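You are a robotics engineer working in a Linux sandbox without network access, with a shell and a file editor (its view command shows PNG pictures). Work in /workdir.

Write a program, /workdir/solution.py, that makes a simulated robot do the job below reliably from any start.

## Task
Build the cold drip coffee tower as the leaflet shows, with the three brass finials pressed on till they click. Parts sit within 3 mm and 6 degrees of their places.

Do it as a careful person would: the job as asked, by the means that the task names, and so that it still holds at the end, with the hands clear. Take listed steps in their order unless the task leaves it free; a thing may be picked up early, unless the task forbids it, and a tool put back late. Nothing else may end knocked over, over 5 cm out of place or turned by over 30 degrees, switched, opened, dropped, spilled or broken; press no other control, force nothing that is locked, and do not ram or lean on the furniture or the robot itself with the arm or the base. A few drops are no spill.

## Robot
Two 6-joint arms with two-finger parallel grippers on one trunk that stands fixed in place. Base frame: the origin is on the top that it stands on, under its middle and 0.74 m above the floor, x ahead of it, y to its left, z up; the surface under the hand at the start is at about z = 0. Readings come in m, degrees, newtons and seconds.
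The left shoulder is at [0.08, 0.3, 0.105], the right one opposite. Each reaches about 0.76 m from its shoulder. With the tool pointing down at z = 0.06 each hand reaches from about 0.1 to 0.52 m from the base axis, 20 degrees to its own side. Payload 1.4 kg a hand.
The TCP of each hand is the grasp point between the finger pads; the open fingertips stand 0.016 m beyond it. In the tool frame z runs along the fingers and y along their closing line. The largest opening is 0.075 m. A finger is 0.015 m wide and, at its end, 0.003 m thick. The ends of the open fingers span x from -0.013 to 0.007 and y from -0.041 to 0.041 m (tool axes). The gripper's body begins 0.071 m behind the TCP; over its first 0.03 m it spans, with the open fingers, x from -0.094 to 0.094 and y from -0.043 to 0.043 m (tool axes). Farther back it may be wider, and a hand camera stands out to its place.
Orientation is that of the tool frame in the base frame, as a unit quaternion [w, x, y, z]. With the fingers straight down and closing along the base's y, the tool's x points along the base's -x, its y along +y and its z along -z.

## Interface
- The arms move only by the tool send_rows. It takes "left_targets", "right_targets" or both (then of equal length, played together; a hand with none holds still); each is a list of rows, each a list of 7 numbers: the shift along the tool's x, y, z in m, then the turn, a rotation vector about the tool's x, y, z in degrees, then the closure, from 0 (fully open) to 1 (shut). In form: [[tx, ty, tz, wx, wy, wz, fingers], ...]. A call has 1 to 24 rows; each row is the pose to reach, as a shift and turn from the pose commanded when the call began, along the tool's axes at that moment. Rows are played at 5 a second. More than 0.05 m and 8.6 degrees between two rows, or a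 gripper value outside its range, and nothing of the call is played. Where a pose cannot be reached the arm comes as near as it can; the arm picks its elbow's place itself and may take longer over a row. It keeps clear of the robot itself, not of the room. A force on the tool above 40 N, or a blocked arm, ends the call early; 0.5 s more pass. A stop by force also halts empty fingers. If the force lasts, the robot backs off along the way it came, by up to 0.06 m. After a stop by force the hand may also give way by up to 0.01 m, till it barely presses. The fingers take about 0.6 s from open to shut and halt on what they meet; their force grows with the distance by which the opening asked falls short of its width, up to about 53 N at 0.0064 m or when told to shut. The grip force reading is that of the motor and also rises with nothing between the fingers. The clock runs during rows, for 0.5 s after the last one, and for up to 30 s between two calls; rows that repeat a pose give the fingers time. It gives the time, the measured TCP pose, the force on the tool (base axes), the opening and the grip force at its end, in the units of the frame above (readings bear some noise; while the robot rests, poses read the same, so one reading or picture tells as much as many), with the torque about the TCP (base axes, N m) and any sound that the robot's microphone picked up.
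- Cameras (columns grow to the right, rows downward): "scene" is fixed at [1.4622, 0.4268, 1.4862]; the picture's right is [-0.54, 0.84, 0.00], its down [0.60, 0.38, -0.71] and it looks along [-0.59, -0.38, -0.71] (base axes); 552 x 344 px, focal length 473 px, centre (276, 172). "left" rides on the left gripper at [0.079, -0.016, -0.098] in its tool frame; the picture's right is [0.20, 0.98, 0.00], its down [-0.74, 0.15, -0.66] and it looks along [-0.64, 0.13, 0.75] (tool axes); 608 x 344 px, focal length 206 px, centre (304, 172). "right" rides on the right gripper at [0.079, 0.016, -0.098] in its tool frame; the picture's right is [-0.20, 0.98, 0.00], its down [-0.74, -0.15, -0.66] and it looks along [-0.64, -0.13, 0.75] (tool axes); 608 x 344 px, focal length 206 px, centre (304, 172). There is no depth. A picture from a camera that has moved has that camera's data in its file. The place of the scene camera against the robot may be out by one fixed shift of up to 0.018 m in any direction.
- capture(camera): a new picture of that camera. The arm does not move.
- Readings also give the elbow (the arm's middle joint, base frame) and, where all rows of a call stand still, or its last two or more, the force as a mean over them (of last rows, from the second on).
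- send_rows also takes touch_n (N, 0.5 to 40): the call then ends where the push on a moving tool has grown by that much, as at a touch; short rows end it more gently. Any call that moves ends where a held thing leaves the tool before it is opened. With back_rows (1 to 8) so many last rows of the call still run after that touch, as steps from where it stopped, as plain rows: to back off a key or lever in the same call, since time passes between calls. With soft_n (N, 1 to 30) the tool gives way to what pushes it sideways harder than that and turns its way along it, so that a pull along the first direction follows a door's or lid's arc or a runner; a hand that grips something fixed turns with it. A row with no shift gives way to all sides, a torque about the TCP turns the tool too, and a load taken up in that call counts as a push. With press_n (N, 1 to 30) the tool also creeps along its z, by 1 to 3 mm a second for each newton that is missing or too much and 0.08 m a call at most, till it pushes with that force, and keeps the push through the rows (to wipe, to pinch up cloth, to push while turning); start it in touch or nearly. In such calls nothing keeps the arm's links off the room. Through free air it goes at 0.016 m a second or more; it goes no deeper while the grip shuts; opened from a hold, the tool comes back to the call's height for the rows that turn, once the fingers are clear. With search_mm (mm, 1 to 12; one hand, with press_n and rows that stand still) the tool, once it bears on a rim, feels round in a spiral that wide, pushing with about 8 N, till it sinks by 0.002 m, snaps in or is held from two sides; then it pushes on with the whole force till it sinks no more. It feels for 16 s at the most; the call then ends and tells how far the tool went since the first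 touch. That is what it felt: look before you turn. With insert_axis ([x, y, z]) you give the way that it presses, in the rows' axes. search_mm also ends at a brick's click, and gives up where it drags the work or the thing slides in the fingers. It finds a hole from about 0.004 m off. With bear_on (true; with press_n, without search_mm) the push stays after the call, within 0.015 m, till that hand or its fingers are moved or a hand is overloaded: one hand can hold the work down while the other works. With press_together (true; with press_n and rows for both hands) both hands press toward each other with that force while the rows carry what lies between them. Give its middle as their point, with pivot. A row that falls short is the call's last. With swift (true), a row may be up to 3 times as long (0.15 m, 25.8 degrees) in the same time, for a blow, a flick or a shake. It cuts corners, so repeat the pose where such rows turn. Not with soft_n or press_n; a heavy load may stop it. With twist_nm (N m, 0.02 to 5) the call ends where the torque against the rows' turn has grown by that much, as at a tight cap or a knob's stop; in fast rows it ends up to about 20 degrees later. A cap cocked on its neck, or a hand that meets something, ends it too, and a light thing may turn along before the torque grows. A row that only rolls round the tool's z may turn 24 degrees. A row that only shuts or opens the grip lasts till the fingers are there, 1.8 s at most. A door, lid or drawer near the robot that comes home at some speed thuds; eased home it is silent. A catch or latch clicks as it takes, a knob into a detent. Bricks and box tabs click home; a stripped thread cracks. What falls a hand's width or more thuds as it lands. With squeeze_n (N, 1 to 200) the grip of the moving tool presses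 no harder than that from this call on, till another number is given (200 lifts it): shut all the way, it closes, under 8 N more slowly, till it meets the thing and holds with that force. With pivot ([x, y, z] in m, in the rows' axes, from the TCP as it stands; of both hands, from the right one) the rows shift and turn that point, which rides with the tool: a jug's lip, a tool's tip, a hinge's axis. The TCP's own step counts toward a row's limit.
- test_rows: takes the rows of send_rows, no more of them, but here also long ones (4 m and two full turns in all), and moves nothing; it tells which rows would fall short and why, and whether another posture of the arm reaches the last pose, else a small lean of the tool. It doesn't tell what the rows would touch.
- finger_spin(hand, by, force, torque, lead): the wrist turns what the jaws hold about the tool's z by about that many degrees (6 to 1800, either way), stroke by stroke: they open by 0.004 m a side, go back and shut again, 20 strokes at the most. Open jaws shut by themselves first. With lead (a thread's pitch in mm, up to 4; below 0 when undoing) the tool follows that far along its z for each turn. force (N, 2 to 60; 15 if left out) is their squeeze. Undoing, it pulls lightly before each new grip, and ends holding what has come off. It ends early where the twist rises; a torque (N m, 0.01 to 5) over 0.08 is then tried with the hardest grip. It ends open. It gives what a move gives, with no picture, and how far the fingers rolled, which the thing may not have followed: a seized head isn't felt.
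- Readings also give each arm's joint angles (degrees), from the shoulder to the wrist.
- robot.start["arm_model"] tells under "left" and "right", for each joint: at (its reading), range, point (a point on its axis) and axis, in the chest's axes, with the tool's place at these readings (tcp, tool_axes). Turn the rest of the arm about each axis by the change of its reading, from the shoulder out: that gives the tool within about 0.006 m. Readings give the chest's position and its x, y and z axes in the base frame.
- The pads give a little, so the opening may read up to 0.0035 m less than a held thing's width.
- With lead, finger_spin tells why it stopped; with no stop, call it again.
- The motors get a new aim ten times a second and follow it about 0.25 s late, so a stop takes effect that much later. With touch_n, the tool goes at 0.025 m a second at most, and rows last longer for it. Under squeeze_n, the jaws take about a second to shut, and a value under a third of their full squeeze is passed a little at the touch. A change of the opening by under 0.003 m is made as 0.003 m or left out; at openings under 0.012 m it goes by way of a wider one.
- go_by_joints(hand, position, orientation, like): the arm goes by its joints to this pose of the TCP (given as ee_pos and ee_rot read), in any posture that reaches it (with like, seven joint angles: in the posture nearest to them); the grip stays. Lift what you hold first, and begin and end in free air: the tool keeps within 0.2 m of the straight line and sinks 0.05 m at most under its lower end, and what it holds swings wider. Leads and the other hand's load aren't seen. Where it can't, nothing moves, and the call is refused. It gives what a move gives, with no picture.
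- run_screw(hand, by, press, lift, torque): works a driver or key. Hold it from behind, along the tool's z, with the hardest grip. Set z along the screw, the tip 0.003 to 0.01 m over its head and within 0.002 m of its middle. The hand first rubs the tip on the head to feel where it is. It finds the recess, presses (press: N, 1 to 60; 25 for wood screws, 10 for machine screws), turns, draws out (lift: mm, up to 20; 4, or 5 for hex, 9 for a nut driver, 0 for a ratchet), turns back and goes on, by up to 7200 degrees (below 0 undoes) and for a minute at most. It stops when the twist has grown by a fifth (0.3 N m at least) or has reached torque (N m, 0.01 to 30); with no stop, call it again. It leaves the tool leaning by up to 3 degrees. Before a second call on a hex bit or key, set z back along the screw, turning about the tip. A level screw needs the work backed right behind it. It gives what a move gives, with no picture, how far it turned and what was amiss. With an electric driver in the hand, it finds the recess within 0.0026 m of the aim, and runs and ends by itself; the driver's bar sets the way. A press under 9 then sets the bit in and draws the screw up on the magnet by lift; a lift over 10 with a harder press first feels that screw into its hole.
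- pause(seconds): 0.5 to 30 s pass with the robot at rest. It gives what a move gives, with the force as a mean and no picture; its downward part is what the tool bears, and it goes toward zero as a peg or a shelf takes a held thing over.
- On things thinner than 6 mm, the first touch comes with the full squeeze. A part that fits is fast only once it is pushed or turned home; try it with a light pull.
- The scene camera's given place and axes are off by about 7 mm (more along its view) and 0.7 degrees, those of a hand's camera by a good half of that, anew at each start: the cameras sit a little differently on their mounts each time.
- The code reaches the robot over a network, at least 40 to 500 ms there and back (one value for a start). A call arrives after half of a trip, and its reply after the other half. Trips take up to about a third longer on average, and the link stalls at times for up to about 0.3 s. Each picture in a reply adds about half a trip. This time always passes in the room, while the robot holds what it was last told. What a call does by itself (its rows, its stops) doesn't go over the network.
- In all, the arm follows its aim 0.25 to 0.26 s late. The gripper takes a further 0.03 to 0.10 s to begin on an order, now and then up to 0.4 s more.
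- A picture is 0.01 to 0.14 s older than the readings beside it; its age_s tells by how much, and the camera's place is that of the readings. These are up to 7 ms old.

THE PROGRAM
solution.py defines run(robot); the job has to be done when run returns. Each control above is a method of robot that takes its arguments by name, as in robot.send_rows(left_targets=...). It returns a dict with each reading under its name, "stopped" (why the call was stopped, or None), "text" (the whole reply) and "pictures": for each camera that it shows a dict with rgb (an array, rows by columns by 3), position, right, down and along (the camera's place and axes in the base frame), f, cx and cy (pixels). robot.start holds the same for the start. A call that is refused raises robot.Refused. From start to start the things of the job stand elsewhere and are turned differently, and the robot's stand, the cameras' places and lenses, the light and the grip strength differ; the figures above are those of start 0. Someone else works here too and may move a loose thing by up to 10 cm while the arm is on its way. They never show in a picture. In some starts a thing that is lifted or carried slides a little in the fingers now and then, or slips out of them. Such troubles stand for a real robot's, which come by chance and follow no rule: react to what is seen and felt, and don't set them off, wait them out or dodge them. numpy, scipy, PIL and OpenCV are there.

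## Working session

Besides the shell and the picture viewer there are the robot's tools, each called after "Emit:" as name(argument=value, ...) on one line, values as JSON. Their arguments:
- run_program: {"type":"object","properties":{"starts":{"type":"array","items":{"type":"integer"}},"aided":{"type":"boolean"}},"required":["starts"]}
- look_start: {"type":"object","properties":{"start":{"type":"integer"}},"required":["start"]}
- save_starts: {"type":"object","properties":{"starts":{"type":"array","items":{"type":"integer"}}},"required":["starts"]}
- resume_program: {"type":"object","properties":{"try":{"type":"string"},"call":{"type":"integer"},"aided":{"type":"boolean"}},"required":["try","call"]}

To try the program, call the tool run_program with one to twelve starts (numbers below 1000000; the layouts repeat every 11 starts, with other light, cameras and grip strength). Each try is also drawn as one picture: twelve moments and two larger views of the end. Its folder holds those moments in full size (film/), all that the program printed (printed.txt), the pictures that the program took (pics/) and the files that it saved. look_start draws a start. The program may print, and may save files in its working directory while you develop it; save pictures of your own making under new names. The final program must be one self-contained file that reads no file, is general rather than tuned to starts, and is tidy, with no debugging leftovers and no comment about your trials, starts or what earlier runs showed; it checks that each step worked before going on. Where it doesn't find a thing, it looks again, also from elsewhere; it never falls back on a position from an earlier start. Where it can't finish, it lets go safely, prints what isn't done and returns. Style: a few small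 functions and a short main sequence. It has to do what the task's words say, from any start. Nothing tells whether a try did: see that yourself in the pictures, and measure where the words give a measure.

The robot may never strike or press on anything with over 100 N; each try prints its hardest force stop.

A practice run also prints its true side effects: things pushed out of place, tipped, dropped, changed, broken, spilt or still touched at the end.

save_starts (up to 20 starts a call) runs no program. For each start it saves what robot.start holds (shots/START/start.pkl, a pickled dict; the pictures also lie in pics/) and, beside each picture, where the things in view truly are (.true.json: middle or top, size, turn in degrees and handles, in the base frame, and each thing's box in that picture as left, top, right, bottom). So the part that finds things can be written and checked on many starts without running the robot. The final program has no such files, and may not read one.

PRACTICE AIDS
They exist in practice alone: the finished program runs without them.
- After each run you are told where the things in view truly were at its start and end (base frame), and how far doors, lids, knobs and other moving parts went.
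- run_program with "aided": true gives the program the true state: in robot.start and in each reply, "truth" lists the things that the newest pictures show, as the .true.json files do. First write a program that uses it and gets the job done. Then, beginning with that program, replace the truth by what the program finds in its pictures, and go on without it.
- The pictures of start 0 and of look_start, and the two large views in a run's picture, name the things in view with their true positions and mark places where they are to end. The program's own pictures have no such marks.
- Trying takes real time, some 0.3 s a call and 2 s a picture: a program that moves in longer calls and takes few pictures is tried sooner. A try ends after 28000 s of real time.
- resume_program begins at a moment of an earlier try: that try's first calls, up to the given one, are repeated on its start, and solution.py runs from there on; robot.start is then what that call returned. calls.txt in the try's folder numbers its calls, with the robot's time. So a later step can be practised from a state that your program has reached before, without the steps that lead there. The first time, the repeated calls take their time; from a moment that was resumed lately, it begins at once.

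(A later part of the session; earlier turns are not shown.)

```bash
cd /workdir; cat src/p3*; cat src/p4*
```

```text
# ---------------------------------------------------------------- what is believed

class Belief:
    """Mean and covariance of everything that is estimated. As a parent of things it stands for the room."""

    def __init__(self, size=250):
        self.mean, self.cov, self.used = np.zeros(size), np.zeros((size, size)), 0
        self.pose, self.jacobian = np.eye(4), np.zeros((6, size))

    def claim(self, sigma):
        slot = slice(self.used, self.used + len(sigma))
        self.used = slot.stop
        self.forget(slot, sigma)
        return slot

    def forget(self, slot, sigma, keep=0.0):
        """Keeps a share of the entries' values and lets them relax toward the given spread."""
        keep = keep + np.zeros(len(sigma))
        self.mean[slot] *= keep
        self.cov[slot] *= keep[:, None]
        self.cov[:, slot] *= keep
        self.loosen(slot, sigma * np.sqrt(1 - keep ** 2))

    def loosen(self, slot, sigma):
        self.cov[slot, slot] += np.diag(np.square(sigma))


class Thing:
    """A rigid thing that rides on its parent, off by an estimated twist. It has no parent until it is found."""

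    def __init__(self, belief, kind):
        self.belief, self.kind, self.shape = belief, kind, SHAPES.get(kind)
        self.slot, self.parent, self.built = belief.claim(np.zeros(6)), None, None

    def put(self, parent, pose, sigma, pivot=None):
        """Starts the estimate afresh. The spread is taken about the pivot, an upright frame by default."""
        pivot = shift(*pose[:3, 3]) if pivot is None else pivot
        self.parent, self.pivot, self.rest = parent, inv(parent.pose) @ pivot, inv(pivot) @ pose
        self.belief.forget(self.slot, sigma)

    def loosen(self, sigma):
        self.belief.loosen(self.slot, sigma)

    @property
    def anchor(self):
        return self.parent.pose @ self.pivot @ from_twist(self.belief.mean[self.slot])

    @property
    def pose(self):
        return self.anchor @ self.rest

    @property
    def jacobian(self):
        """The thing's twist about the origin for a change in each entry of the belief."""
        jacobian, axes = self.parent.jacobian.copy(), self.parent.pose @ self.pivot
        axes[:3, 3] = self.anchor[:3, 3]
        jacobian[:, self.slot] = adjoint(axes)
        return jacobian


class Arm:
    """An arm whose joints truly stand off their readings, by a fixed part, a sag and some play."""
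    OFFSET = np.array([0, -0.5, 1.0, 2.5, 0, 0])
    FIXED = np.r_[0.6, 0.8, 1.5, 1.5, 0.8, 1.0,  0, 0.1, 0.2, 0.5, 1.0, 0.1,  0, 0.3, 0, 0.1, 0.5, 0.3]
    PLAY = np.array([0.35, 0.3, 0.25, 0.3, 0.45, 0.45])
    MOUNT = shift(0.079, 0.016, -0.098) @ turn('z', 101.54) @ turn('x', -41.03)

    def __init__(self, belief, hand, reply):
        self.belief, self.hand, self.joints, self.cached = belief, hand, None, (None, None)
        self.errors = belief.claim(np.r_[self.FIXED, self.PLAY])
        self.stand = belief.claim(spread(9, 5, 0.6, 0))
        self.lens = belief.claim([0.009, 1.0, 1.0])
        self.camera, self.fingers = Thing(belief, 'camera'), Thing(belief, 'fingers')
        self.read(reply)
        self.camera.put(self, self.pose @ MIRROR[hand] @ self.MOUNT @ np.diag([MIRROR[hand][1, 1], 1, 1, 1]),
                        spread(3.5, 3.5, 0.4, 0.4))
        self.fingers.put(self, self.pose, np.zeros(6))
        self.command, self.closure, self.way = self.joints, 0.0, np.zeros(6)
        self.table_colour, self.load = None, None

    def read(self, reply):
        joints = np.array(reply[self.hand + '_joint angles'])[[0, 1, 3, 4, 5, 6]]
        if self.joints is not None:
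            travel = abs(joints - self.joints)
            self.belief.forget(slice(self.errors.stop - 6, self.errors.stop), self.PLAY,
                               np.exp(-travel / 8 - 0.06 * (travel.max() > 0.15)))
        self.reply, self.joints, self.opening = reply, joints, reply[self.hand + '_opening']
        self.terms, self.fingers.shape = self.error_terms(joints), jaws(round(self.opening, 4))

    def error_terms(self, joints):
        load = gravity_torques(self.hand, joints)
        return np.hstack([np.diag(term) for term in (np.ones(6), load, np.tanh(load / 0.1), np.ones(6))])

    def reading_for(self, joints):
        """What the joints will read when they truly stand at these angles."""
        terms = self.error_terms(joints - self.true_joints + self.joints)
        terms[:, -6:] *= np.exp(-abs(joints - self.true_joints) / 8)
        return joints - self.OFFSET - terms @ self.belief.mean[self.errors]

    @property
    def true_joints(self):
        return self.joints + self.OFFSET + self.terms @ self.belief.mean[self.errors]

    @property
    def base(self):
        return shift(0.005, 0, -0.002) @ turn('y', -0.6) @ from_twist(self.belief.mean[self.stand])

    def frames(self, joints):
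        base = self.base
        return [base @ frame for frame in forward(self.hand, joints)]

    def reach(self, tool):
        """True joint angles for a tool frame or a stack of them; NaN where there are none."""
        return inverse(self.hand, inv(self.base) @ tool)

    def headroom(self, joints):
        """How many degrees true postures keep from the joints' limits, and from the wrist's lock."""
        readings = joints - self.OFFSET - self.belief.mean[self.errors][:6]
        return np.nan_to_num(np.minimum(readings - LIMITS[0], LIMITS[1] - readings).min(-1), nan=-90)

    @property
    def links(self):
        key = np.r_[self.true_joints, self.belief.mean[self.stand]].tobytes()
        if key != self.cached[0]:
            self.cached = key, self.frames(self.true_joints)
        return self.cached[1]

    @property
    def pose(self):
        return self.links[-1]

    @property
    def jacobian(self):
        jacobian = self.belief.jacobian.copy()
        jacobian[:, self.errors] = np.radians(joint_twists(self.hand, self.links)) @ self.terms
        jacobian[:, self.stand] = np.eye(6)
        return jacobian

    def bodies(self, frames):
        return [(shape, frames[number] @ MIRROR[self.hand]) for number, shape in LINKS]


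# ---------------------------------------------------------------- seeing

# Mean and spread of log(red / green), log(blue / green) and log(brightness), each against the table's.
COLOURS = {
    'faint': ((0, 0, 0), (0.04, 0.04, 0.35)),
    'walnut': ((0.38, -0.32, -0.3), (0.07, 0.09, 0.45)),
    'oak': ((0.33, -0.47, -0.25), (0.06, 0.09, 0.45)),
    'ebony': ((0.32, -0.32, -1.35), (0.09, 0.13, 0.35)),
    'brass': ((0.38, -1.05, -0.6), (0.13, 0.33, 0.65)),
    'red': ((0.9, -0.15, -0.5), (0.25, 0.15, 0.5)),
    'white': ((0.12, -0.15, 0.25), (0.05, 0.06, 0.3)),
    'steel': ((0.10, -0.08, 0.0), (0.05, 0.06, 0.6)),
    'black': ((0.12, -0.08, -0.7), (0.06, 0.07, 0.45)),
    'hand': ((0.11, -0.09, -1.1), (0.08, 0.08, 0.5)),
    'glass': ((-0.05, -0.07, -0.1), (0.06, 0.07, 0.35)),
}
MATERIALS = list(COLOURS)
SHADES, SHADE_SPREADS = np.array(list(COLOURS.values())).transpose(1, 0, 2)
GLASS, FAINT = MATERIALS.index('glass'), MATERIALS.index('faint')


def sample(image, pixels):
    """Interpolated values of an image at any array of (column, row) places."""
    flat = pixels.reshape(-1, 2).astype(np.float32)
    grid = np.pad(flat, ((0, -len(flat) % 512 + 512), (0, 0))).reshape(-1, 512, 2)
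    values = cv2.remap(image, grid, None, cv2.INTER_LINEAR, borderMode=cv2.BORDER_REPLICATE)
    return values.reshape(-1, 3)[:len(flat)].reshape(pixels.shape[:-1] + (3,))


def unlikeness(colour, material):
    return np.square((colour - SHADES[material]) / SHADE_SPREADS[material]).sum(-1)


def likeness(colour, material):
    return 1 / (1 + (unlikeness(colour, material) / 6) ** 2)


def tint(colour):
    """Grows with each layer of glass in front of a colour; about 0 for the bare table."""
    return 0.21 - np.hypot(colour[..., 0] + 0.12, colour[..., 1] + 0.17)


def support(inner, outer, material):
    """From 0 to 1, how well two colours pass for a material's edge and whatever lies beyond it."""
    step = np.square((inner - outer) / [0.06, 0.06, 0.15]).sum(-1)
    step = np.where(material == GLASS, np.square(np.maximum(tint(inner) - tint(outer), 0) / 0.02), step)
    return step / (1 + step) * np.where(material == GLASS, 1, likeness(inner, material))


class View:
    """A picture from a hand's camera. It holds while the arms stand, or are recalled, as they were then."""

    def __init__(self, scene, arm, picture):
        self.scene, self.arm, self.belief, self.picture = scene, arm, scene.belief, picture
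        self.rgb = cv2.GaussianBlur(picture['rgb'].astype(np.float32), (0, 0), 0.7)
        self.readings = {each: each.reply for each in scene.arms.values()}
        self.size = np.array(self.rgb.shape[1::-1])
        if arm.table_colour is None:
            arm.table_colour = self.table_colour()
        logs = np.log((self.rgb + 8) / (arm.table_colour + 8)).astype(np.float32)
        self.colour = np.dstack([logs[..., 0] - logs[..., 1], logs[..., 2] - logs[..., 1], logs.mean(-1)])

    def recall(self):
        for arm, reply in self.readings.items():
            arm.read(reply)
        return self

    def table_colour(self):
        pixels, depth = self.project(np.mgrid[0.1:0.5:0.01, -0.6:0.4:0.01, 0:1].reshape(3, -1).T)
        rgb = sample(self.rgb, pixels[self.within(pixels, depth)])
        return np.median(rgb[(rgb[:, 2] > 1.08 * rgb[:, 0]) & (rgb[:, 2] > 70)], axis=0)

    @property
    def lens(self):
        zoom, *off = self.belief.mean[self.arm.lens]
        return self.picture['f'] * (1 + zoom), np.array([self.picture['cx'], self.picture['cy']]) - 0.5 + off

    def project(self, points):
        focal, centre = self.lens
        local = carry(inv(self.arm.camera.pose), points)
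        return centre + focal * local[..., :2] / np.maximum(local[..., 2:], 1e-3), local[..., 2]

    def within(self, pixels, depth, border=4):
        return (depth > 0.02) & ((pixels > border) & (pixels < self.size - 1 - border)).all(-1)

    def hits(self, pixels, solids):
        """For each piece that some pixel's ray meets: its owner, the piece and the distances."""
        (focal, centre), camera = self.lens, self.arm.camera.pose
        rays = unit(np.c_[(pixels - centre) / focal, np.ones(len(pixels))])
        for owner, shape, pose in solids:
            seen_from = inv(pose) @ camera
            eye, local = seen_from[:3, 3], rays @ seen_from[:3, :3].T
            if (local @ (shape.middle - eye)).max() ** 2 > norm(shape.middle - eye) ** 2 - shape.radius ** 2:
                for piece in shape.pieces:
                    yield owner, piece, piece.entry(eye, local)

    def contour(self, thing, spacing=3.5):
        """Points on the thing's visible outline: place, pixel, outward normal, material, room inside."""
        pose, camera, focal = thing.pose, self.arm.camera.pose, self.lens[0]
        eye, found = (inv(pose) @ camera)[:3, 3], []
        for number, part in enumerate(thing.shape.pieces + thing.shape.rims):
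            start, end, inside = part.outline(eye)
            lengths = focal * norm(unit(start - eye) - unit(end - eye), axis=1)
            places = np.arange(spacing / 2, lengths.sum(), spacing)
            edge = np.searchsorted(lengths.cumsum(), places)
            points = end[edge] + (start - end)[edge] * ((lengths.cumsum()[edge] - places) / lengths[edge])[:, None]
            normals = np.cross(start - eye, end - eye)[edge]
            normals *= np.sign((normals * (eye - inside[edge])).sum(1, keepdims=True))
            found.append(np.c_[points, normals, np.tile([MATERIALS.index(part.material), part.thickness, number],
                                                        (len(edge), 1))])
        found = np.concatenate(found)
        points = carry(pose, found[:, :3])
        pixels, depth = self.project(points)
        normals = unit((found[:, 3:6] @ pose[:3, :3].T @ camera[:3, :3])[:, :2])
        material, room = found[:, 6].astype(int), found[:, 7] * focal / np.maximum(depth, 0.02) / 2
        keep = self.within(pixels, depth) & (material != FAINT)
        if keep.any():
            keep[keep] = self.unhidden(thing, found[keep, 8], material[keep], pixels[keep], normals[keep],
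                                       norm(points[keep] - camera[:3, 3], axis=1))
        return points[keep], pixels[keep], normals[keep], material[keep], room[keep]

    def unhidden(self, thing, number, material, pixels, normals, distance):
        """Leaves out what is covered, and edges that have their own material beyond them."""
        probes = np.concatenate([pixels + step * normals for step in (0, -3, 3)])
        keep, on_rim = np.ones(len(pixels), bool), number >= len(thing.shape.pieces)
        for owner, piece, depth in self.hits(probes, self.scene.solids()):
            at, inside, beyond = depth.reshape(3, -1)
            own = owner is thing and number == thing.shape.pieces.index(piece)
            blends = (material == MATERIALS.index(piece.material)) & ~on_rim & np.isfinite(beyond)
            covers = (at < distance - 0.0007) | (np.minimum(inside, beyond) < distance - 0.012)
            keep &= own | ~(blends | covers & (piece.material != 'glass' or (material == GLASS) & (owner is not thing)))
        return keep

    def unknowns(self, thing):
        """Independent ways, one standard deviation each, in which the belief may be wrong about this sight."""
        apart = adjoint(inv(thing.anchor)) @ (thing.jacobian - self.arm.camera.jacobian)
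        effect = np.r_[apart * np.r_[1, 1, 1, 0.1, 0.1, 0.1][:, None], np.eye(len(self.belief.mean))[self.arm.lens] * MM]
        variance, axes = np.linalg.eigh(effect @ self.belief.cov @ effect.T)
        keep = variance > 1e-13
        return self.belief.cov @ effect.T @ axes[:, keep] / np.sqrt(variance[keep])

    def motion(self, thing, points, ways):
        """How far each point's pixel moves for each of the ways."""
        camera, focal = self.arm.camera.pose, self.lens[0]
        twists = adjoint(inv(camera)) @ (thing.jacobian - self.arm.camera.jacobian) @ ways
        local = carry(inv(camera), points)
        speed = twists[:3] + np.cross(twists[3:].T, local[:, None]).transpose(0, 2, 1)
        slope, lens = (local[:, :2] / local[:, 2:])[..., None], ways[self.arm.lens]
        return focal * ((speed[:, :2] - slope * speed[:, 2:]) / local[:, 2:, None] + slope * lens[0]) + lens[1:]

    def backing(self, pixels, normals, material, room, reach):
        inner = sample(self.colour, pixels - np.clip(room, 0.5, reach)[:, None] * normals)
        return support(inner, sample(self.colour, pixels + reach * normals), material)

    def rough_fit(self, thing, ways):
        """Searches the ways by random trials of shrinking spread for the best backed outline."""
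        points, pixels, normals, material, room = self.contour(thing)
        pick = RANDOM.permutation(len(points))[:110]
        motion = self.motion(thing, points[pick], ways)
        variance, axes = np.linalg.eigh(np.einsum('nik,nil->kl', motion, motion) / len(pick))
        scale, axes = np.sqrt(variance[variance > 0.4]), axes[:, variance > 0.4]
        if not len(scale):
            return np.zeros(ways.shape[1])
        count = int(np.clip(60 * np.prod(1 + scale / 2), 150, 5000))
        trials = RANDOM.normal(size=(count, len(scale))) * RANDOM.uniform(0.5, 1.7, (count, 1))
        for reach in [np.clip(scale.max() * share, 2, 6) for share in (0.5, 0.35, 0.2)] + [2, 1.5]:
            moved = pixels[pick] + (motion @ axes @ trials.T).transpose(2, 0, 1)
            backing = self.backing(moved, normals[pick], material[pick], room[pick], reach).mean(1)
            best = trials[np.argsort(np.square(trials).sum(1) / 2 - backing * min(len(points), 150) * 0.7)[:25]]
            jitter = RANDOM.normal(size=(300, len(scale))) * np.minimum(reach * 0.35 / scale, 0.5)
            trials = np.r_[best, np.tile(best, (12, 1)) + jitter]
        return axes @ best[0]

    def edges(self, pixels, normals, material, room, reach):
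        """Offset of the likeliest edge along each normal, to a fraction of a pixel, and its backing."""
        steps = np.arange(-reach, reach + 0.01, 0.5)
        line = pixels + steps[:, None, None] * normals
        backing = self.backing(line, normals, material, room, 2)
        contrast = sample(self.rgb, line - np.clip(room, 0.5, 2)[:, None] * normals) - sample(self.rgb, line + 2 * normals)
        slope = ((sample(self.rgb, line - normals / 2) - sample(self.rgb, line + normals / 2)) * unit(contrast)).sum(-1)
        best = (backing * np.sqrt(np.maximum(slope, 0)) * np.exp(-0.3 * (steps[:, None] / reach) ** 2)).argmax(0)
        each, near = np.arange(len(best)), np.arange(-1.5, 1.51, 0.25)
        line = pixels + (steps[best] + near[:, None])[..., None] * normals
        slope = ((sample(self.rgb, line - normals / 2) - sample(self.rgb, line + normals / 2))
                 * contrast[best, each]).sum(-1)
        slope = np.maximum(slope - 0.5 * slope.max(0), 0) + 1e-9
        return steps[best] + near @ slope / slope.sum(0), backing[best, each]

    def fit(self, thing, need=0.45, learn=True):
        """Fits the thing's outline and returns the share of it that was found, or None if it is out of sight.

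        The belief takes the result only if that share is as high as needed.
        """
        if len(self.contour(thing)[0]) < 10:
            return None
        belief, prior, ways = self.belief, self.belief.mean.copy(), self.unknowns(thing)
        state, share = np.r_[self.rough_fit(thing, ways), 0], 0.0
        for reach, width in ((3, 1.2), (2, 0.7), (1.5, 0.5)):
            belief.mean = prior + ways @ state[:-1]
            points, pixels, normals, material, room = self.contour(thing)
            if len(points) < 10:
                belief.mean = prior
                return 0.0
            offset, backing = self.edges(pixels, normals, material, room, reach)
            rows = np.c_[np.einsum('ni,nik->nk', normals, self.motion(thing, points, ways)), np.full(len(points), 0.25)]
            wanted = offset + rows[:, :-1] @ state[:-1]
            for _ in range(4):
                miss = wanted - rows @ state
                weight = backing ** 2 / (1 + (miss / width) ** 2) / (0.35 ** 2 * (1 + len(points) / 30))
                certainty = np.eye(len(state)) + rows.T @ (rows * weight[:, None])
                state = np.linalg.solve(certainty, rows.T @ (weight * wanted))
            share = np.mean((abs(wanted - rows @ state) < 0.8) & (backing > 0.35))
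        belief.mean = prior
        if share >= need and learn:
            belief.mean = prior + ways @ state[:-1]
            belief.cov -= ways @ (np.eye(len(state)) - inv(certainty))[:-1, :-1] @ ways.T
        return share
```

```bash
cd /workdir; cat src/p5*; cat src/p6*
```

```text
# ---------------------------------------------------------------- planning

LEVER = np.array([7, 7, 6, 4, 3, 2]) * MM  # about how far a degree of each joint moves the hand


class Scene:
    def __init__(self, robot):
        self.robot, self.belief, self.things = robot, Belief(), []
        self.arms = {hand: Arm(self.belief, hand, robot.start) for hand in MIRROR}
        self.safe_height = 0.27  # above all that may stand where it is not believed to

    def add(self, kind):
        self.things.append(Thing(self.belief, kind))
        return self.things[-1]

    def solids(self):
        """Owner, shape and pose of all that is known to stand in the room."""
        solids = [(thing, thing.shape, thing.pose) for thing in self.things if thing.parent]
        for arm in self.arms.values():
            solids += [(arm, shape, pose) for shape, pose in arm.bodies(arm.links) + [(STAND, MIRROR[arm.hand])]]
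            solids.append((arm.fingers, arm.fingers.shape, arm.pose))
        return solids + [(None, POLE, np.eye(4))]


class Space:
    """The room as one arm meets it. What its tool carries may come as close as it likes to the things touched."""

    def __init__(self, scene, arm, touched=(), carried=None):
        held = [(thing.shape, inv(arm.pose) @ thing.pose) for thing in (arm.fingers, arm.load) if thing]
        self.arm, self.carried, self.safe_height = arm, carried or held, scene.safe_height
        solids = [solid for solid in scene.solids() if solid[0] not in (arm, arm.fingers, arm.load or arm)]
        self.obstacles = [(shape, inv(pose)) for _, shape, pose in solids]
        self.balls = np.array([[*carry(pose, shape.middle[None])[0], shape.radius] for _, shape, pose in solids])
        self.untouched = np.array([owner not in touched for owner, _, _ in solids])

    def gaps(self, joints):
        """For a stack of postures: the gap to the nearest thing (0.03 at most), and that to the table."""
        frames = self.arm.frames(joints)
        bodies = self.arm.bodies(frames) + [(shape, frames[6] @ grip) for shape, grip in self.carried]
        own = [(STAND, MIRROR[self.arm.hand]), (bodies[0][0], inv(bodies[0][1]))]
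        gap, height = np.full(len(joints), 0.03), np.full(len(joints), np.inf)
        for number, (shape, pose) in enumerate(bodies):
            middle = carry(pose, shape.middle[None])
            near = (norm(middle - self.balls[:, :3], axis=2) < self.balls[:, 3] + shape.radius + 0.03).any(0)
            near &= self.untouched | (number < len(LINKS))
            for solid, into in [*itertools.compress(self.obstacles, near), *own * (number > 1)]:
                close = solid.box_distance(carry(into, middle)[:, 0]) < shape.radius + gap
                if close.any():
                    gap[close] = np.minimum(gap[close], solid.distance(carry((into @ pose)[close], shape.dots)).min(1))
            if number > 0:
                height = np.minimum(height, carry(pose, shape.corners)[..., 2].min(1))
        return gap, height

    def ease(self, tools):
        """How easily rows of tool frames are reached: 1 or more is ample, below 0 is impossible."""
        joints = self.arm.reach(tools)
        ease = self.arm.headroom(joints).min(1) / 8
        wrist = (tools @ inv(FLANGE))[..., :2, 3] - (MIRROR[self.arm.hand] @ JOINTS[0][1])[:2, 3]
        ease = np.minimum(ease, (norm(wrist, axis=-1).min(1) - 0.04) / 0.05)
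        if (ease > 0).any():
            gap, height = self.gaps(joints[ease > 0].reshape(-1, 6))
            least = np.minimum(gap, np.where(height > 0.001, np.inf, height - 0.001)).reshape(-1, tools.shape[1]).min(1)
            ease[ease > 0] = np.minimum(ease[ease > 0], least / 0.015)
        return np.minimum(ease, 1) + 0.1 * np.minimum(ease, 2)

    def open_view(self, eye, target, spare):
        """Whether nothing stands between the eye and what lies within spare of the target."""
        line = np.linspace(eye, target + unit(eye - target) * spare, 30)
        near = (norm(line[:, None] - self.balls[:, :3], axis=2) < self.balls[:, 3]).any(0)
        return all(solid.distance(carry(into, line)).min() > 0.004
                   for solid, into in itertools.compress(self.obstacles, near))


def between(start, end, step):
    return np.linspace(start, end, 2 + int(norm((end - start) * LEVER) / step))


def route(space, start, goal):
    """Postures to pass through, well clear of things and, away from the ends, above all loose parts."""
    ends = np.array([start, goal])
    (end_gaps, end_heights), end_places = space.gaps(ends), space.arm.frames(ends)[6][:, :2, 3]

    def free_part(line):
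        gap, height = space.gaps(line)
        away = norm((line[:, None] - ends) * LEVER, axis=2)
        aside = norm(space.arm.frames(line)[6][:, None, :2, 3] - end_places, axis=2)
        free = ((gap > np.minimum(0.027 * care, (end_gaps + 0.2 * care * away).min(1) - 0.001))
                & (height > np.minimum(space.safe_height, (end_heights + 0.7 * care * aside).min(1) - 0.003)))
        return line[:len(line) if free.all() else free.argmin()]

    def passable(first, last):
        line = between(first, last, 0.015)
        return len(free_part(line[1::4])) == len(line[1::4]) and len(free_part(line)) == len(line)

    for care in (1, 0.6, 0.3):
        path = [start, goal] if passable(start, goal) else grow_trees(free_part, ends)
        if path:
            break
    else:
        raise Trouble('no free way for the arm')
    for _ in range(40 * (len(path) > 2)):
        first, last = np.sort(RANDOM.choice(len(path) - 1, 2, replace=len(path) < 3))
        cut = [path[i] + (path[i + 1] - path[i]) * np.clip(RANDOM.uniform(-0.4, 1.4), 0, 1) for i in (first, last)]
        if first < last and passable(*cut):
            path = path[:first + 1] + cut + path[last + 1:]
            path = path[:1] + [joints for before, joints in zip(path, path[1:]) if norm(joints - before) > 1e-6]
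    return path


def grow_trees(free_part, ends):
    """Grows a random tree from each end until the two meet; each node is the path that leads to it."""
    low = np.maximum(ends.min(0) - [35, 50, 60, 40, 25, 25], LIMITS[0] + 8)
    high = np.minimum(ends.max(0) + [35, 15, 25, 30, 25, 25], LIMITS[1] - 5)
    trees = [[[ends[0]]], [[ends[1]]]]
    for attempt in range(250):
        aim = RANDOM.uniform(low, high)
        for side, length in ((attempt % 2, 12), (1 - attempt % 2, None)):
            nearest = min(trees[side], key=lambda path: norm((path[-1] - aim) * LEVER))
            line = between(nearest[-1], aim, 0.015)[1:]
            reached = free_part(line[:length])
            if not len(reached):
                break
            trees[side].append(nearest + [reached[-1]])
            if length is None and len(reached) == len(line):
                return trees[0][-1] + trees[1][-1][-2::-1]
            aim = reached[-1]
    return None


def viewpoint(scene, arm, target, distance, slope, across=None, spare=0.04):
    """A posture from which the camera sees the target from about that far and at about that slope.

    The line of sight is square to the direction across, if one is given.
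    """
    low, high = np.array([[-120, -70, 25, -70, 20, -110], [150, 70, 155, 84, 160, 110]])
    space, joints, best = Space(scene, arm), RANDOM.uniform(low, high, (20000, 6)), None
    for scatter in (15, 10, 6, 3):
        tools = arm.frames(joints)[6]
        cameras = tools @ inv(arm.pose) @ arm.camera.pose
        sight = target - cameras[:, :3, 3]
        right, down, ahead = np.einsum('ni,nij->jn', unit(sight), cameras[:, :3, :3])
        off_centre = np.hypot(right / 0.75, (down + 0.3) / 0.3) + 9 * (ahead < 0)
        sunk = scene.safe_height + 0.03 - np.minimum(tools[:, 2, 3], cameras[:, 2, 3])
        cost = (2 * abs(np.log(norm(sight, axis=1) / distance)) + off_centre ** 2 + 30 * np.maximum(sunk, 0)
                + abs(np.degrees(np.arcsin(-unit(sight)[:, 2])) - slope) / 25
                + 0.6 * norm((joints - arm.true_joints) * LEVER, axis=1))
        if across is not None:
            cost += 1.5 * (unit(sight[:, :2]) @ unit(across[:2])) ** 2
        order = np.argsort(cost)[:200]
        gap, height = space.gaps(joints[order])
        order = order[gap >= 0.03]
        seeing = (index for index in order[(height[gap >= 0.03] > scene.safe_height) & (off_centre[order] < 0.9)]
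                  if space.open_view(cameras[index, :3, 3], target, spare))
        seeing = list(itertools.islice(seeing, 12))
        best = joints[seeing[0]] if seeing else best
        seeds = joints[seeing if len(seeing) == 12 or not len(order) else np.r_[seeing, order].astype(int)]
        seeds = seeds if len(seeds) else joints
        joints = np.clip(np.r_[seeds[:12], RANDOM.choice(seeds, 4000) + RANDOM.normal(0, scatter, (4000, 6))], low, high)
    if best is None:
        raise Trouble('no place to look from')
    return best


# ---------------------------------------------------------------- moving

BACKLASH = np.array([0.2, 0.2, 0.25, 0.3, 0.2, 0.2])  # command that friction swallows when a joint reverses
FULL_OPENING = 0.075


class Slipped(Trouble):
    """The part has left the fingers."""


def send(scene, arm, commands, **options):
    """Plays a list of joint commands as rows."""
    for first in range(0, len(commands), 24):
        batch, origin = np.array(commands[first:first + 24]), inv(forward(arm.hand, arm.command)[6])
        twists = [to_twist(origin @ tool) for tool in forward(arm.hand, batch)[6]]
        rows = [[*twist[:3].tolist(), *np.degrees(twist[3:]).tolist(), arm.closure] for twist in twists]
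        reply = scene.robot.send_rows(**{arm.hand + '_targets': rows}, **options)
        for step in np.diff([arm.command, *batch], axis=0):
            arm.way = np.where(abs(step) > 0.02, np.sign(step), arm.way)
        for each in scene.arms.values():
            each.read(reply)
        arm.command = arm.joints if reply['stopped'] else batch[-1]
        if reply['stopped']:
            raise (Slipped if arm.load and arm.opening < 0.5 * arm.width else Trouble)(reply['stopped'])
    return reply


def travel(scene, arm, goal):
    """Takes the arm to a posture by a free way, slowly near both ends."""
    path = route(Space(scene, arm), arm.true_joints, goal)
    fine = np.concatenate([between(start, end, 0.002)[1:] for start, end in zip(path, path[1:])])
    tools = forward(arm.hand, fine)[6]
    spin = np.degrees(Rotation.from_matrix((inv(tools[:-1]) @ tools[1:])[:, :3, :3]).magnitude())
    step = np.r_[0, np.maximum.reduce([norm(np.diff(tools[:, :3, 3], axis=0), axis=1), spin * 0.006,
                                       abs(np.diff(fine, axis=0)).max(1) * 0.004])]
    pace = np.minimum(0.01 + 0.3 * np.minimum(step.cumsum(), step.sum() - step.cumsum()), 0.036)
    rows = np.flatnonzero(np.diff(np.floor((step / pace).cumsum())))
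    lag = arm.command - arm.joints - arm.way * BACKLASH / 2
    send(scene, arm, [arm.reading_for(fine[row]) + lag * (1 - row / len(fine)) for row in [*rows, len(fine) - 1]])


def glide(scene, arm, tool, pace=0.008):
    """Moves the tool straight to a frame near by, allowing for the joints' friction."""
    twist = to_twist(inv(arm.pose) @ tool)
    count = 1 + int(max(norm(twist[:3]), 0.15 * norm(twist[3:])) / pace)
    line = arm.reach(np.array([arm.pose @ from_twist(twist * (row + 1) / count) for row in range(count)]))
    if np.isnan(line).any() or abs(np.diff([arm.true_joints, *line], axis=0)).max() > 25:
        raise Trouble('out of reach')
    change = line - arm.true_joints
    reverses = (abs(change[-1]) > 0.12) & (np.sign(change[-1]) != arm.way)
    commands = arm.command + change + reverses * np.sign(change[-1]) * BACKLASH
    return send(scene, arm, np.clip(commands, LIMITS[0] + 0.1, LIMITS[1] - 0.1))


def settle(scene, arm, thing, goal, within):
    """Glides until the fingers, or the thing that they hold, are believed to stand in the goal frame."""
    for _ in range(3):
        if apart(thing.pose, goal) < within:
            break
        glide(scene, arm, goal @ inv(thing.pose) @ arm.pose)


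def apart(frame, goal):
    off = inv(goal) @ frame
    return max(norm(off[:3, 3] * [1, 1, 0.7]), 0.04 * norm(to_twist(off)[3:]))


def set_jaws(scene, arm, opening, **options):
    arm.closure = float(np.clip(1 - opening / FULL_OPENING, 0, 1))
    send(scene, arm, [arm.command] * 2, **options)


def look(scene, arm):
    return View(scene, arm, scene.robot.capture(camera=arm.hand)['pictures'][arm.hand])
```

```bash
cd /workdir; cat src/p7*; cat src/p8*; cat src/p9*
```

```text
# ---------------------------------------------------------------- finding

# What stands in the rack, and where.
STOCK = [(kind, shift(x, y, z)) for kind, y, z in (('dark post', 0, 0.022), ('pale post', 0.05, 0.008), ('finial', -0.05, 0.022))
         for x in (-0.026, 0.024, 0.074)] + [('needle', shift(-0.074, 0, 0.004))]
SYMMETRY = {'base': 120, 'shelf': 120, 'rack': 360, 'leaflet': 360}  # all others are round


@functools.lru_cache(maxsize=None)
def sketch(kind):
    """Points on a thing and on the table round it, their materials, and which of them are on the thing."""
    points, materials = [], []
    for name, offset, count in [(kind, np.eye(4), 50)] + [(name, offset, 4) for name, offset in STOCK if kind == 'rack']:
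        shape = SHAPES[name]
        nearest = [shape.pieces[number].material
                   for number in np.argmin([piece.distance(shape.dots) for piece in shape.pieces], axis=0)]
        chosen = RANDOM.choice(np.flatnonzero(np.array(nearest) != 'faint'), count)
        points += [*carry(offset, shape.dots[chosen] * 0.9 + shape.middle * 0.1)]
        materials += [MATERIALS.index(nearest[number]) for number in chosen]
    foot, around = SHAPES[kind].corners * [1, 1, 0], ring(1, 0, 24)
    sides = ConvexHull(foot[:, :2]).equations
    middle = SHAPES[kind].middle * [1, 1, 0] if kind == 'leaflet' else np.zeros(3)
    reach = (0.012 - sides[:, :2] @ middle[:2] - sides[:, 2]) / np.maximum(around[:, :2] @ sides[:, :2].T, 1e-6)
    materials += [np.bincount(materials).argmax()] * len(around)
    return np.r_[points, middle + around * reach.min(1)[:, None]], np.array(materials), np.arange(len(materials)) < len(points)


def heat(view, kinds, poses):
    """For each kind and each of its poses: the likeness summed on the thing and round it, and the points counted."""
    grid = np.mgrid[4:view.size[0]:8, 4:view.size[1]:8].T
    covered = np.any([np.isfinite(depth) for _, _, depth in view.hits(grid.reshape(-1, 2), view.scene.solids())], axis=0)
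    covered = cv2.dilate(covered.reshape(grid.shape[:2]).astype(np.uint8), np.ones((2, 2))) > 0
    maps = np.array([likeness(view.colour, material) * (1 - likeness(view.colour, FAINT) ** 2)
                     for material in range(len(MATERIALS))])
    maps[GLASS] = np.clip(tint(view.colour) / 0.07, 0, 1)
    for kind in kinds:
        points, materials, inside = sketch(kind)
        sums, near = np.zeros((len(poses[kind]), 2, 2)), view.within(*view.project(poses[kind][:, :3, 3]), border=-40)
        pixels, depth = view.project(carry(poses[kind][near], points))
        column, row = np.moveaxis(np.clip(pixels, 0, view.size - 1).astype(int), -1, 0)
        weight = (view.within(pixels, depth) & ~covered[row // 8, column // 8]) / (1 + (depth / 0.45) ** 4)
        shares = np.c_[inside / inside.sum(), ~inside / (~inside).sum()]
        sums[near] = np.stack([(maps[materials, row, column] * weight) @ shares, weight @ shares], axis=1)
        yield sums


def guesses(views, kinds, low, high):
    """For each kind, the few upright poses within a rectangle that look most like it."""
    poses = {}
    for kind in kinds:
        step = 0.003 + 0.07 * SHAPES[kind].radius
        x, y, angle = np.mgrid[low[0]:high[0]:step, low[1]:high[1]:step, 0:SYMMETRY.get(kind, 1):15].reshape(3, -1)
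        poses[kind] = shift(x, y) @ turn('z', angle)
    for kind, sums in zip(kinds, map(sum, zip(*[list(heat(view.recall(), kinds, poses)) for view in views]))):
        score = (sums[:, 0] / (sums[:, 1] + [0.25, 0.05])) @ [1, -1]
        for _ in range(4):
            best = poses[kind][score.argmax()]
            if score.max() > 0.12:
                yield kind, best, score.max()
            score[norm(poses[kind][:, :2, 3] - best[:2, 3], axis=1) < 0.6 * SHAPES[kind].radius] = 0


def weigh(scene, views, thing, pose):
    """Puts a thing near a pose and fits it to all views; returns the share of its outline that they bear out."""
    rough = thing.kind in SYMMETRY
    thing.put(scene.belief, pose, spread(10 if rough else 5, 0, 0, 6 * rough))
    lengths = np.array([len(view.recall().contour(thing)[0]) for view in views])
    best = np.argsort(-lengths)[:4]
    shares = [views[number].recall().fit(thing, need=0.4) or 0 for number in best]
    return shares @ lengths[best] / (lengths[best].sum() + 10)


def find(scene, views, things, low, high):
    """Seeks things that stand on the table within a rectangle; those that are not found are left without a parent."""
    belief, trials = scene.belief, []
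    for thing in things:
        thing.parent = None
    for kind, pose, warmth in list(guesses(views, list({thing.kind: 0 for thing in things}), low, high)):
        thing, before = next(thing for thing in things if thing.kind == kind), (belief.mean.copy(), belief.cov.copy())
        trials.append((weigh(scene, views, thing, pose), kind, thing.pose, warmth))
        thing.parent, (belief.mean, belief.cov) = None, before
    DEV['trials'] = DEV.get('trials', []) + trials
    for share, kind, pose, _ in sorted(trials, key=lambda trial: -trial[0]):
        thing = next((thing for thing in things if thing.kind == kind and not thing.parent), None)
        taken = any(other.shape.distance(carry(inv(other.pose) @ pose, np.array([[0, 0, 0.01]])))[0] < 0.01
                    for other in scene.things if other.parent)
        if thing and share > 0.42 and not taken:
            weigh(scene, views, thing, pose)
    views[-1].recall()
# ---------------------------------------------------------------- picking and placing

# In millimetres: the grasp's offset from the part's axis, the height of the fingertips on the part,
# the width held and the opening to come and go with; then the tool's tilts to choose from.
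Grip = collections.namedtuple('Grip', 'offset tips width opening tilts')
GRIPS = {
    'drip dish': Grip(40, 6.5, 1.5, 22, (10, 20, 0)),
    'carafe': Grip(0, 77, 46, 70, (20, 30, 10)),
    'funnel': Grip(0, 10, 52, 75, (20, 30, 10, 0)),
    'pale post': Grip(0, 112, 18, 38, (40, 50, 30, 60)),
    'shelf': Grip(-37.2, 2, 35.5, 49, (25, 30, 35, 40, 45)),
    'coffee cylinder': Grip(0, 70, 56, 75, (45, 35, 55)),
    'filter': Grip(0, 50, 12, 24, (36, 40, 44)),
    'spreader': Grip(0, 7, 56, 75, (40, 35, 45)),
    'dark post': Grip(0, 85, 18, 38, (50, 60, 40)),
    'finial': Grip(0, 3, 20, 38, (50, 45, 55)),
    'globe': Grip(0, 83, 48, 72, (60, 55, 65)),
    'lid': Grip(0, 7, 54, 75, (50, 48, 46)),
    'needle': Grip(0, 106, 20, 38, (80, 85, 75)),
}
PARKED = np.array([30, -25, 65, 75, 90, 0])
PAD = 0.009  # from the TCP to the middle of the pads


def spins(kind):
    return turn('z', np.arange(0, 360, 120 if kind == 'shelf' else 15))


def grasp(kind, side, tilt):
    """The tool's frame in the part's."""
    grip = GRIPS[kind]
    height = (grip.tips + 7 * np.cos(np.radians(tilt)) + 6.3 * np.sin(np.radians(tilt))) * MM
    return shift(grip.offset * MM, 0, height) @ pointing(side, tilt) @ shift(z=-PAD)


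def clearance(kind):
    """How far the open fingers must rise to be clear of the part."""
    return SHAPES[kind].high[2] - GRIPS[kind].tips * MM + 0.004


def easiest(space, frames, hold, rise):
    """The frame in which a part is best reached with this hold, there and straight above, and how easily."""
    tools = frames[:, None] @ shift(z=np.linspace(0, rise, 3)) @ hold
    strain = np.nan_to_num(norm((space.arm.reach(tools[:, 0])[:, 4:] - [90, 0]) / 90, axis=1))
    ease = space.ease(tools)
    ease *= 1 - 0.1 * strain
    return ease.max(), frames[ease.argmax()]


def choose(scene, step, parts, seat):
    """The part to take, its spin and the hold on it that suit both the pick and the seat."""
    arm, grip, options = scene.arms['right'], GRIPS[step.kind], []
    fingers = [(jaws(grip.opening * MM), np.eye(4))]
    for rank, tilt in enumerate(grip.tilts):
        for side in (90, -90)[:1 + bool(grip.offset)]:
            hold = grasp(step.kind, side, tilt)
            placing, _ = easiest(Space(scene, arm, [seat.holder], fingers), seat.pose @ spins(step.kind), hold,
                                 max(step.depth * MM + 0.008, clearance(step.kind)))
            for part in parts:
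                picking, frame = easiest(Space(scene, arm, [part, part.parent], fingers), part.pose @ spins(step.kind),
                                         hold, clearance(step.kind) + 0.015)
                options.append((min(picking, placing) * (1 - 0.04 * rank), part, inv(part.pose) @ frame, hold, tilt, picking, placing))
    ease, part, spin, hold, *info = max(options, key=lambda option: option[0])
    say('choose', step.name, np.array(info), part.pose[:3, 3])
    if ease <= 0:
        raise Trouble('no way to hold the ' + step.kind)
    return part, spin, hold


def observe(scene, arm, things):
    """Fits things, then whatever else is near, to a new picture; returns the share found of each one's outline."""
    view = look(scene, arm)
    view.fit(arm.fingers)
    shares = [view.fit(thing) for thing in things]
    for other in scene.things:
        if other.parent and other not in things and norm(other.pose[:3, 3] - arm.pose[:3, 3]) < 0.25:
            view.fit(other, need=0.65)
    return shares


def pick(scene, step, parts, seat):
    arm, grip = scene.arms['right'], GRIPS[step.kind]
    part, spin, hold = choose(scene, step, parts, seat)
    part.rest = part.rest @ spin
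    set_jaws(scene, arm, grip.opening * MM)
    top = clearance(step.kind)
    travel(scene, arm, arm.reach(part.pose @ shift(z=top + 0.015) @ hold))
    for height in (top / 2 + 0.003, 0):
        part.loosen(spread(1.5, 0, 0, 0))
        shares = observe(scene, arm, [part])
        say('pick', shares[0], (to_twist(inv(part.pose) @ arm.pose @ inv(hold)) * 1000).round(1))
        if not shares[0] or shares[0] < 0.45:
            raise Trouble('lost sight of the ' + step.kind)
        settle(scene, arm, arm.fingers, part.pose @ shift(z=height) @ hold, 0.0012 + height / 4)
    set_jaws(scene, arm, 0)
    say('closed', arm.opening, (to_twist(inv(part.pose) @ arm.pose @ inv(hold)) * 1000).round(1))
    if abs(arm.opening - grip.width * MM) > 0.006:
        raise Trouble('missed the ' + step.kind)
    arm.load, arm.width = part, arm.opening
    rise = 0.02 if part.parent is scene.belief else 0.02 + max(part.parent.shape.high[2] - part.pose[2, 3], 0)
    upward = part.pose[:3, 2] * rise
    part.put(arm.fingers, arm.pose @ inv(hold), spread(1.5, 1.5, 1.5, 1.5), shift(*(arm.pose @ [0, 0, PAD, 1])[:3]))
    glide(scene, arm, shift(*upward) @ arm.pose, 0.004)
    say('lifted', arm.opening, observe(scene, arm, [part]), (scene.belief.mean[part.slot] * 1000).round(1))
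    return part


def misfit(part, seat):
    """The part's foot and its axis in the seat's frame."""
    local = inv(seat) @ part.pose
    return local[:3, 3], lean(local)


def place(scene, step, part, seat):
    arm, watcher, grip = scene.arms['right'], scene.arms['left'], GRIPS[step.kind]
    depth = step.depth * MM
    hold = inv(part.pose) @ arm.pose
    fingers = [(jaws(grip.opening * MM), np.eye(4))]
    ease, frame = easiest(Space(scene, arm, [seat.holder], fingers), seat.pose @ spins(step.kind), hold, depth + 0.012)
    spin = inv(seat.pose) @ frame
    aim = lambda height: seat.pose @ spin @ shift(z=height)
    travel(scene, arm, arm.reach(aim(depth + 0.015) @ hold))
    mouth = (seat.pose @ shift(z=depth))[:3, 3]
    travel(scene, watcher, viewpoint(scene, watcher, mouth, 0.18, 25, mouth - arm.camera.pose[:3, 3]))
    part.loosen(spread(1, 1, 1, 1))

    def check(tag):
        shares = [observe(scene, each, [seat.holder, part] + [arm.fingers] * (each is watcher))[:2] for each in (arm, watcher)]
        foot, tilt = misfit(part, seat.pose)
        say(tag, np.array(shares, float).ravel().round(2), (foot * 1000).round(1), round(tilt, 1), 'lag', (arm.command - arm.joints).round(1))
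        return foot
    check('hover')
    for _ in range(3):
        settle(scene, arm, part, aim(depth + 0.004), 0.0008)
        foot = check('near')
        if norm(foot[:2]) < 0.001:
            break
    glide(scene, arm, aim(-0.002) @ inv(part.pose) @ arm.pose, 0.003)
    part.loosen(spread(0.5, 0.5, 0.5, 0.5))
    foot = check('down')
    set_jaws(scene, arm, grip.opening * MM)
    arm.load = None
    part.put(seat.holder, seat.pose @ spin, spread(1, 2, 1, 1))
    glide(scene, arm, shift(z=clearance(step.kind)) @ arm.pose, 0.005)
    check('after')
# ---------------------------------------------------------------- the job

# What goes on what; in millimetres, the height of its foot over that of its holder and how deep it engages.
Step = collections.namedtuple('Step', 'name kind on hole height depth')
STEPS = [
    Step('drip dish', 'drip dish', 'base', None, 19, 5),
    Step('carafe', 'carafe', 'drip dish', None, 3, 13),
    Step('funnel', 'funnel', 'carafe', None, 80, 8),
    *[Step(f'pale post {hole + 1}', 'pale post', 'base', hole, 10, 14) for hole in range(3)],
    Step('lower shelf', 'shelf', 'base', None, 149, 26),
    Step('coffee cylinder', 'coffee cylinder', 'lower shelf', None, 2, 10),
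    Step('filter', 'filter', 'coffee cylinder', None, 24, 71),
    Step('spreader', 'spreader', 'coffee cylinder', None, 89, 6),
    *[Step(f'dark post {hole + 1}', 'dark post', 'lower shelf', hole, 12, 14) for hole in range(3)],
    Step('upper shelf', 'shelf', 'lower shelf', None, 125, 24),
    *[Step(f'finial {hole + 1}', 'finial', 'upper shelf', hole, 12, 12) for hole in range(3)],
    Step('globe', 'globe', 'upper shelf', None, 2, 10),
    Step('lid', 'lid', 'globe', None, 92, 6),
    Step('needle', 'needle', 'lid', None, -89, 106),
]


class Seat:
    """The place where a part belongs, riding on its holder."""

    def __init__(self, holder, step):
        self.holder = holder
        self.offset = shift(z=step.height * MM) @ (np.eye(4) if step.hole is None else HOLES[step.hole])

    @property
    def pose(self):
        return self.holder.pose @ self.offset


def build(scene, step):
    holder = next(thing for thing in scene.things if thing.built == step.on)
    seat = Seat(holder, step)
    travel(scene, scene.arms['left'], PARKED)
    part = pick(scene, step, [thing for thing in scene.things if thing.kind == step.kind and not thing.built], seat)
    place(scene, step, part, seat)
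    part.built = step.name
```

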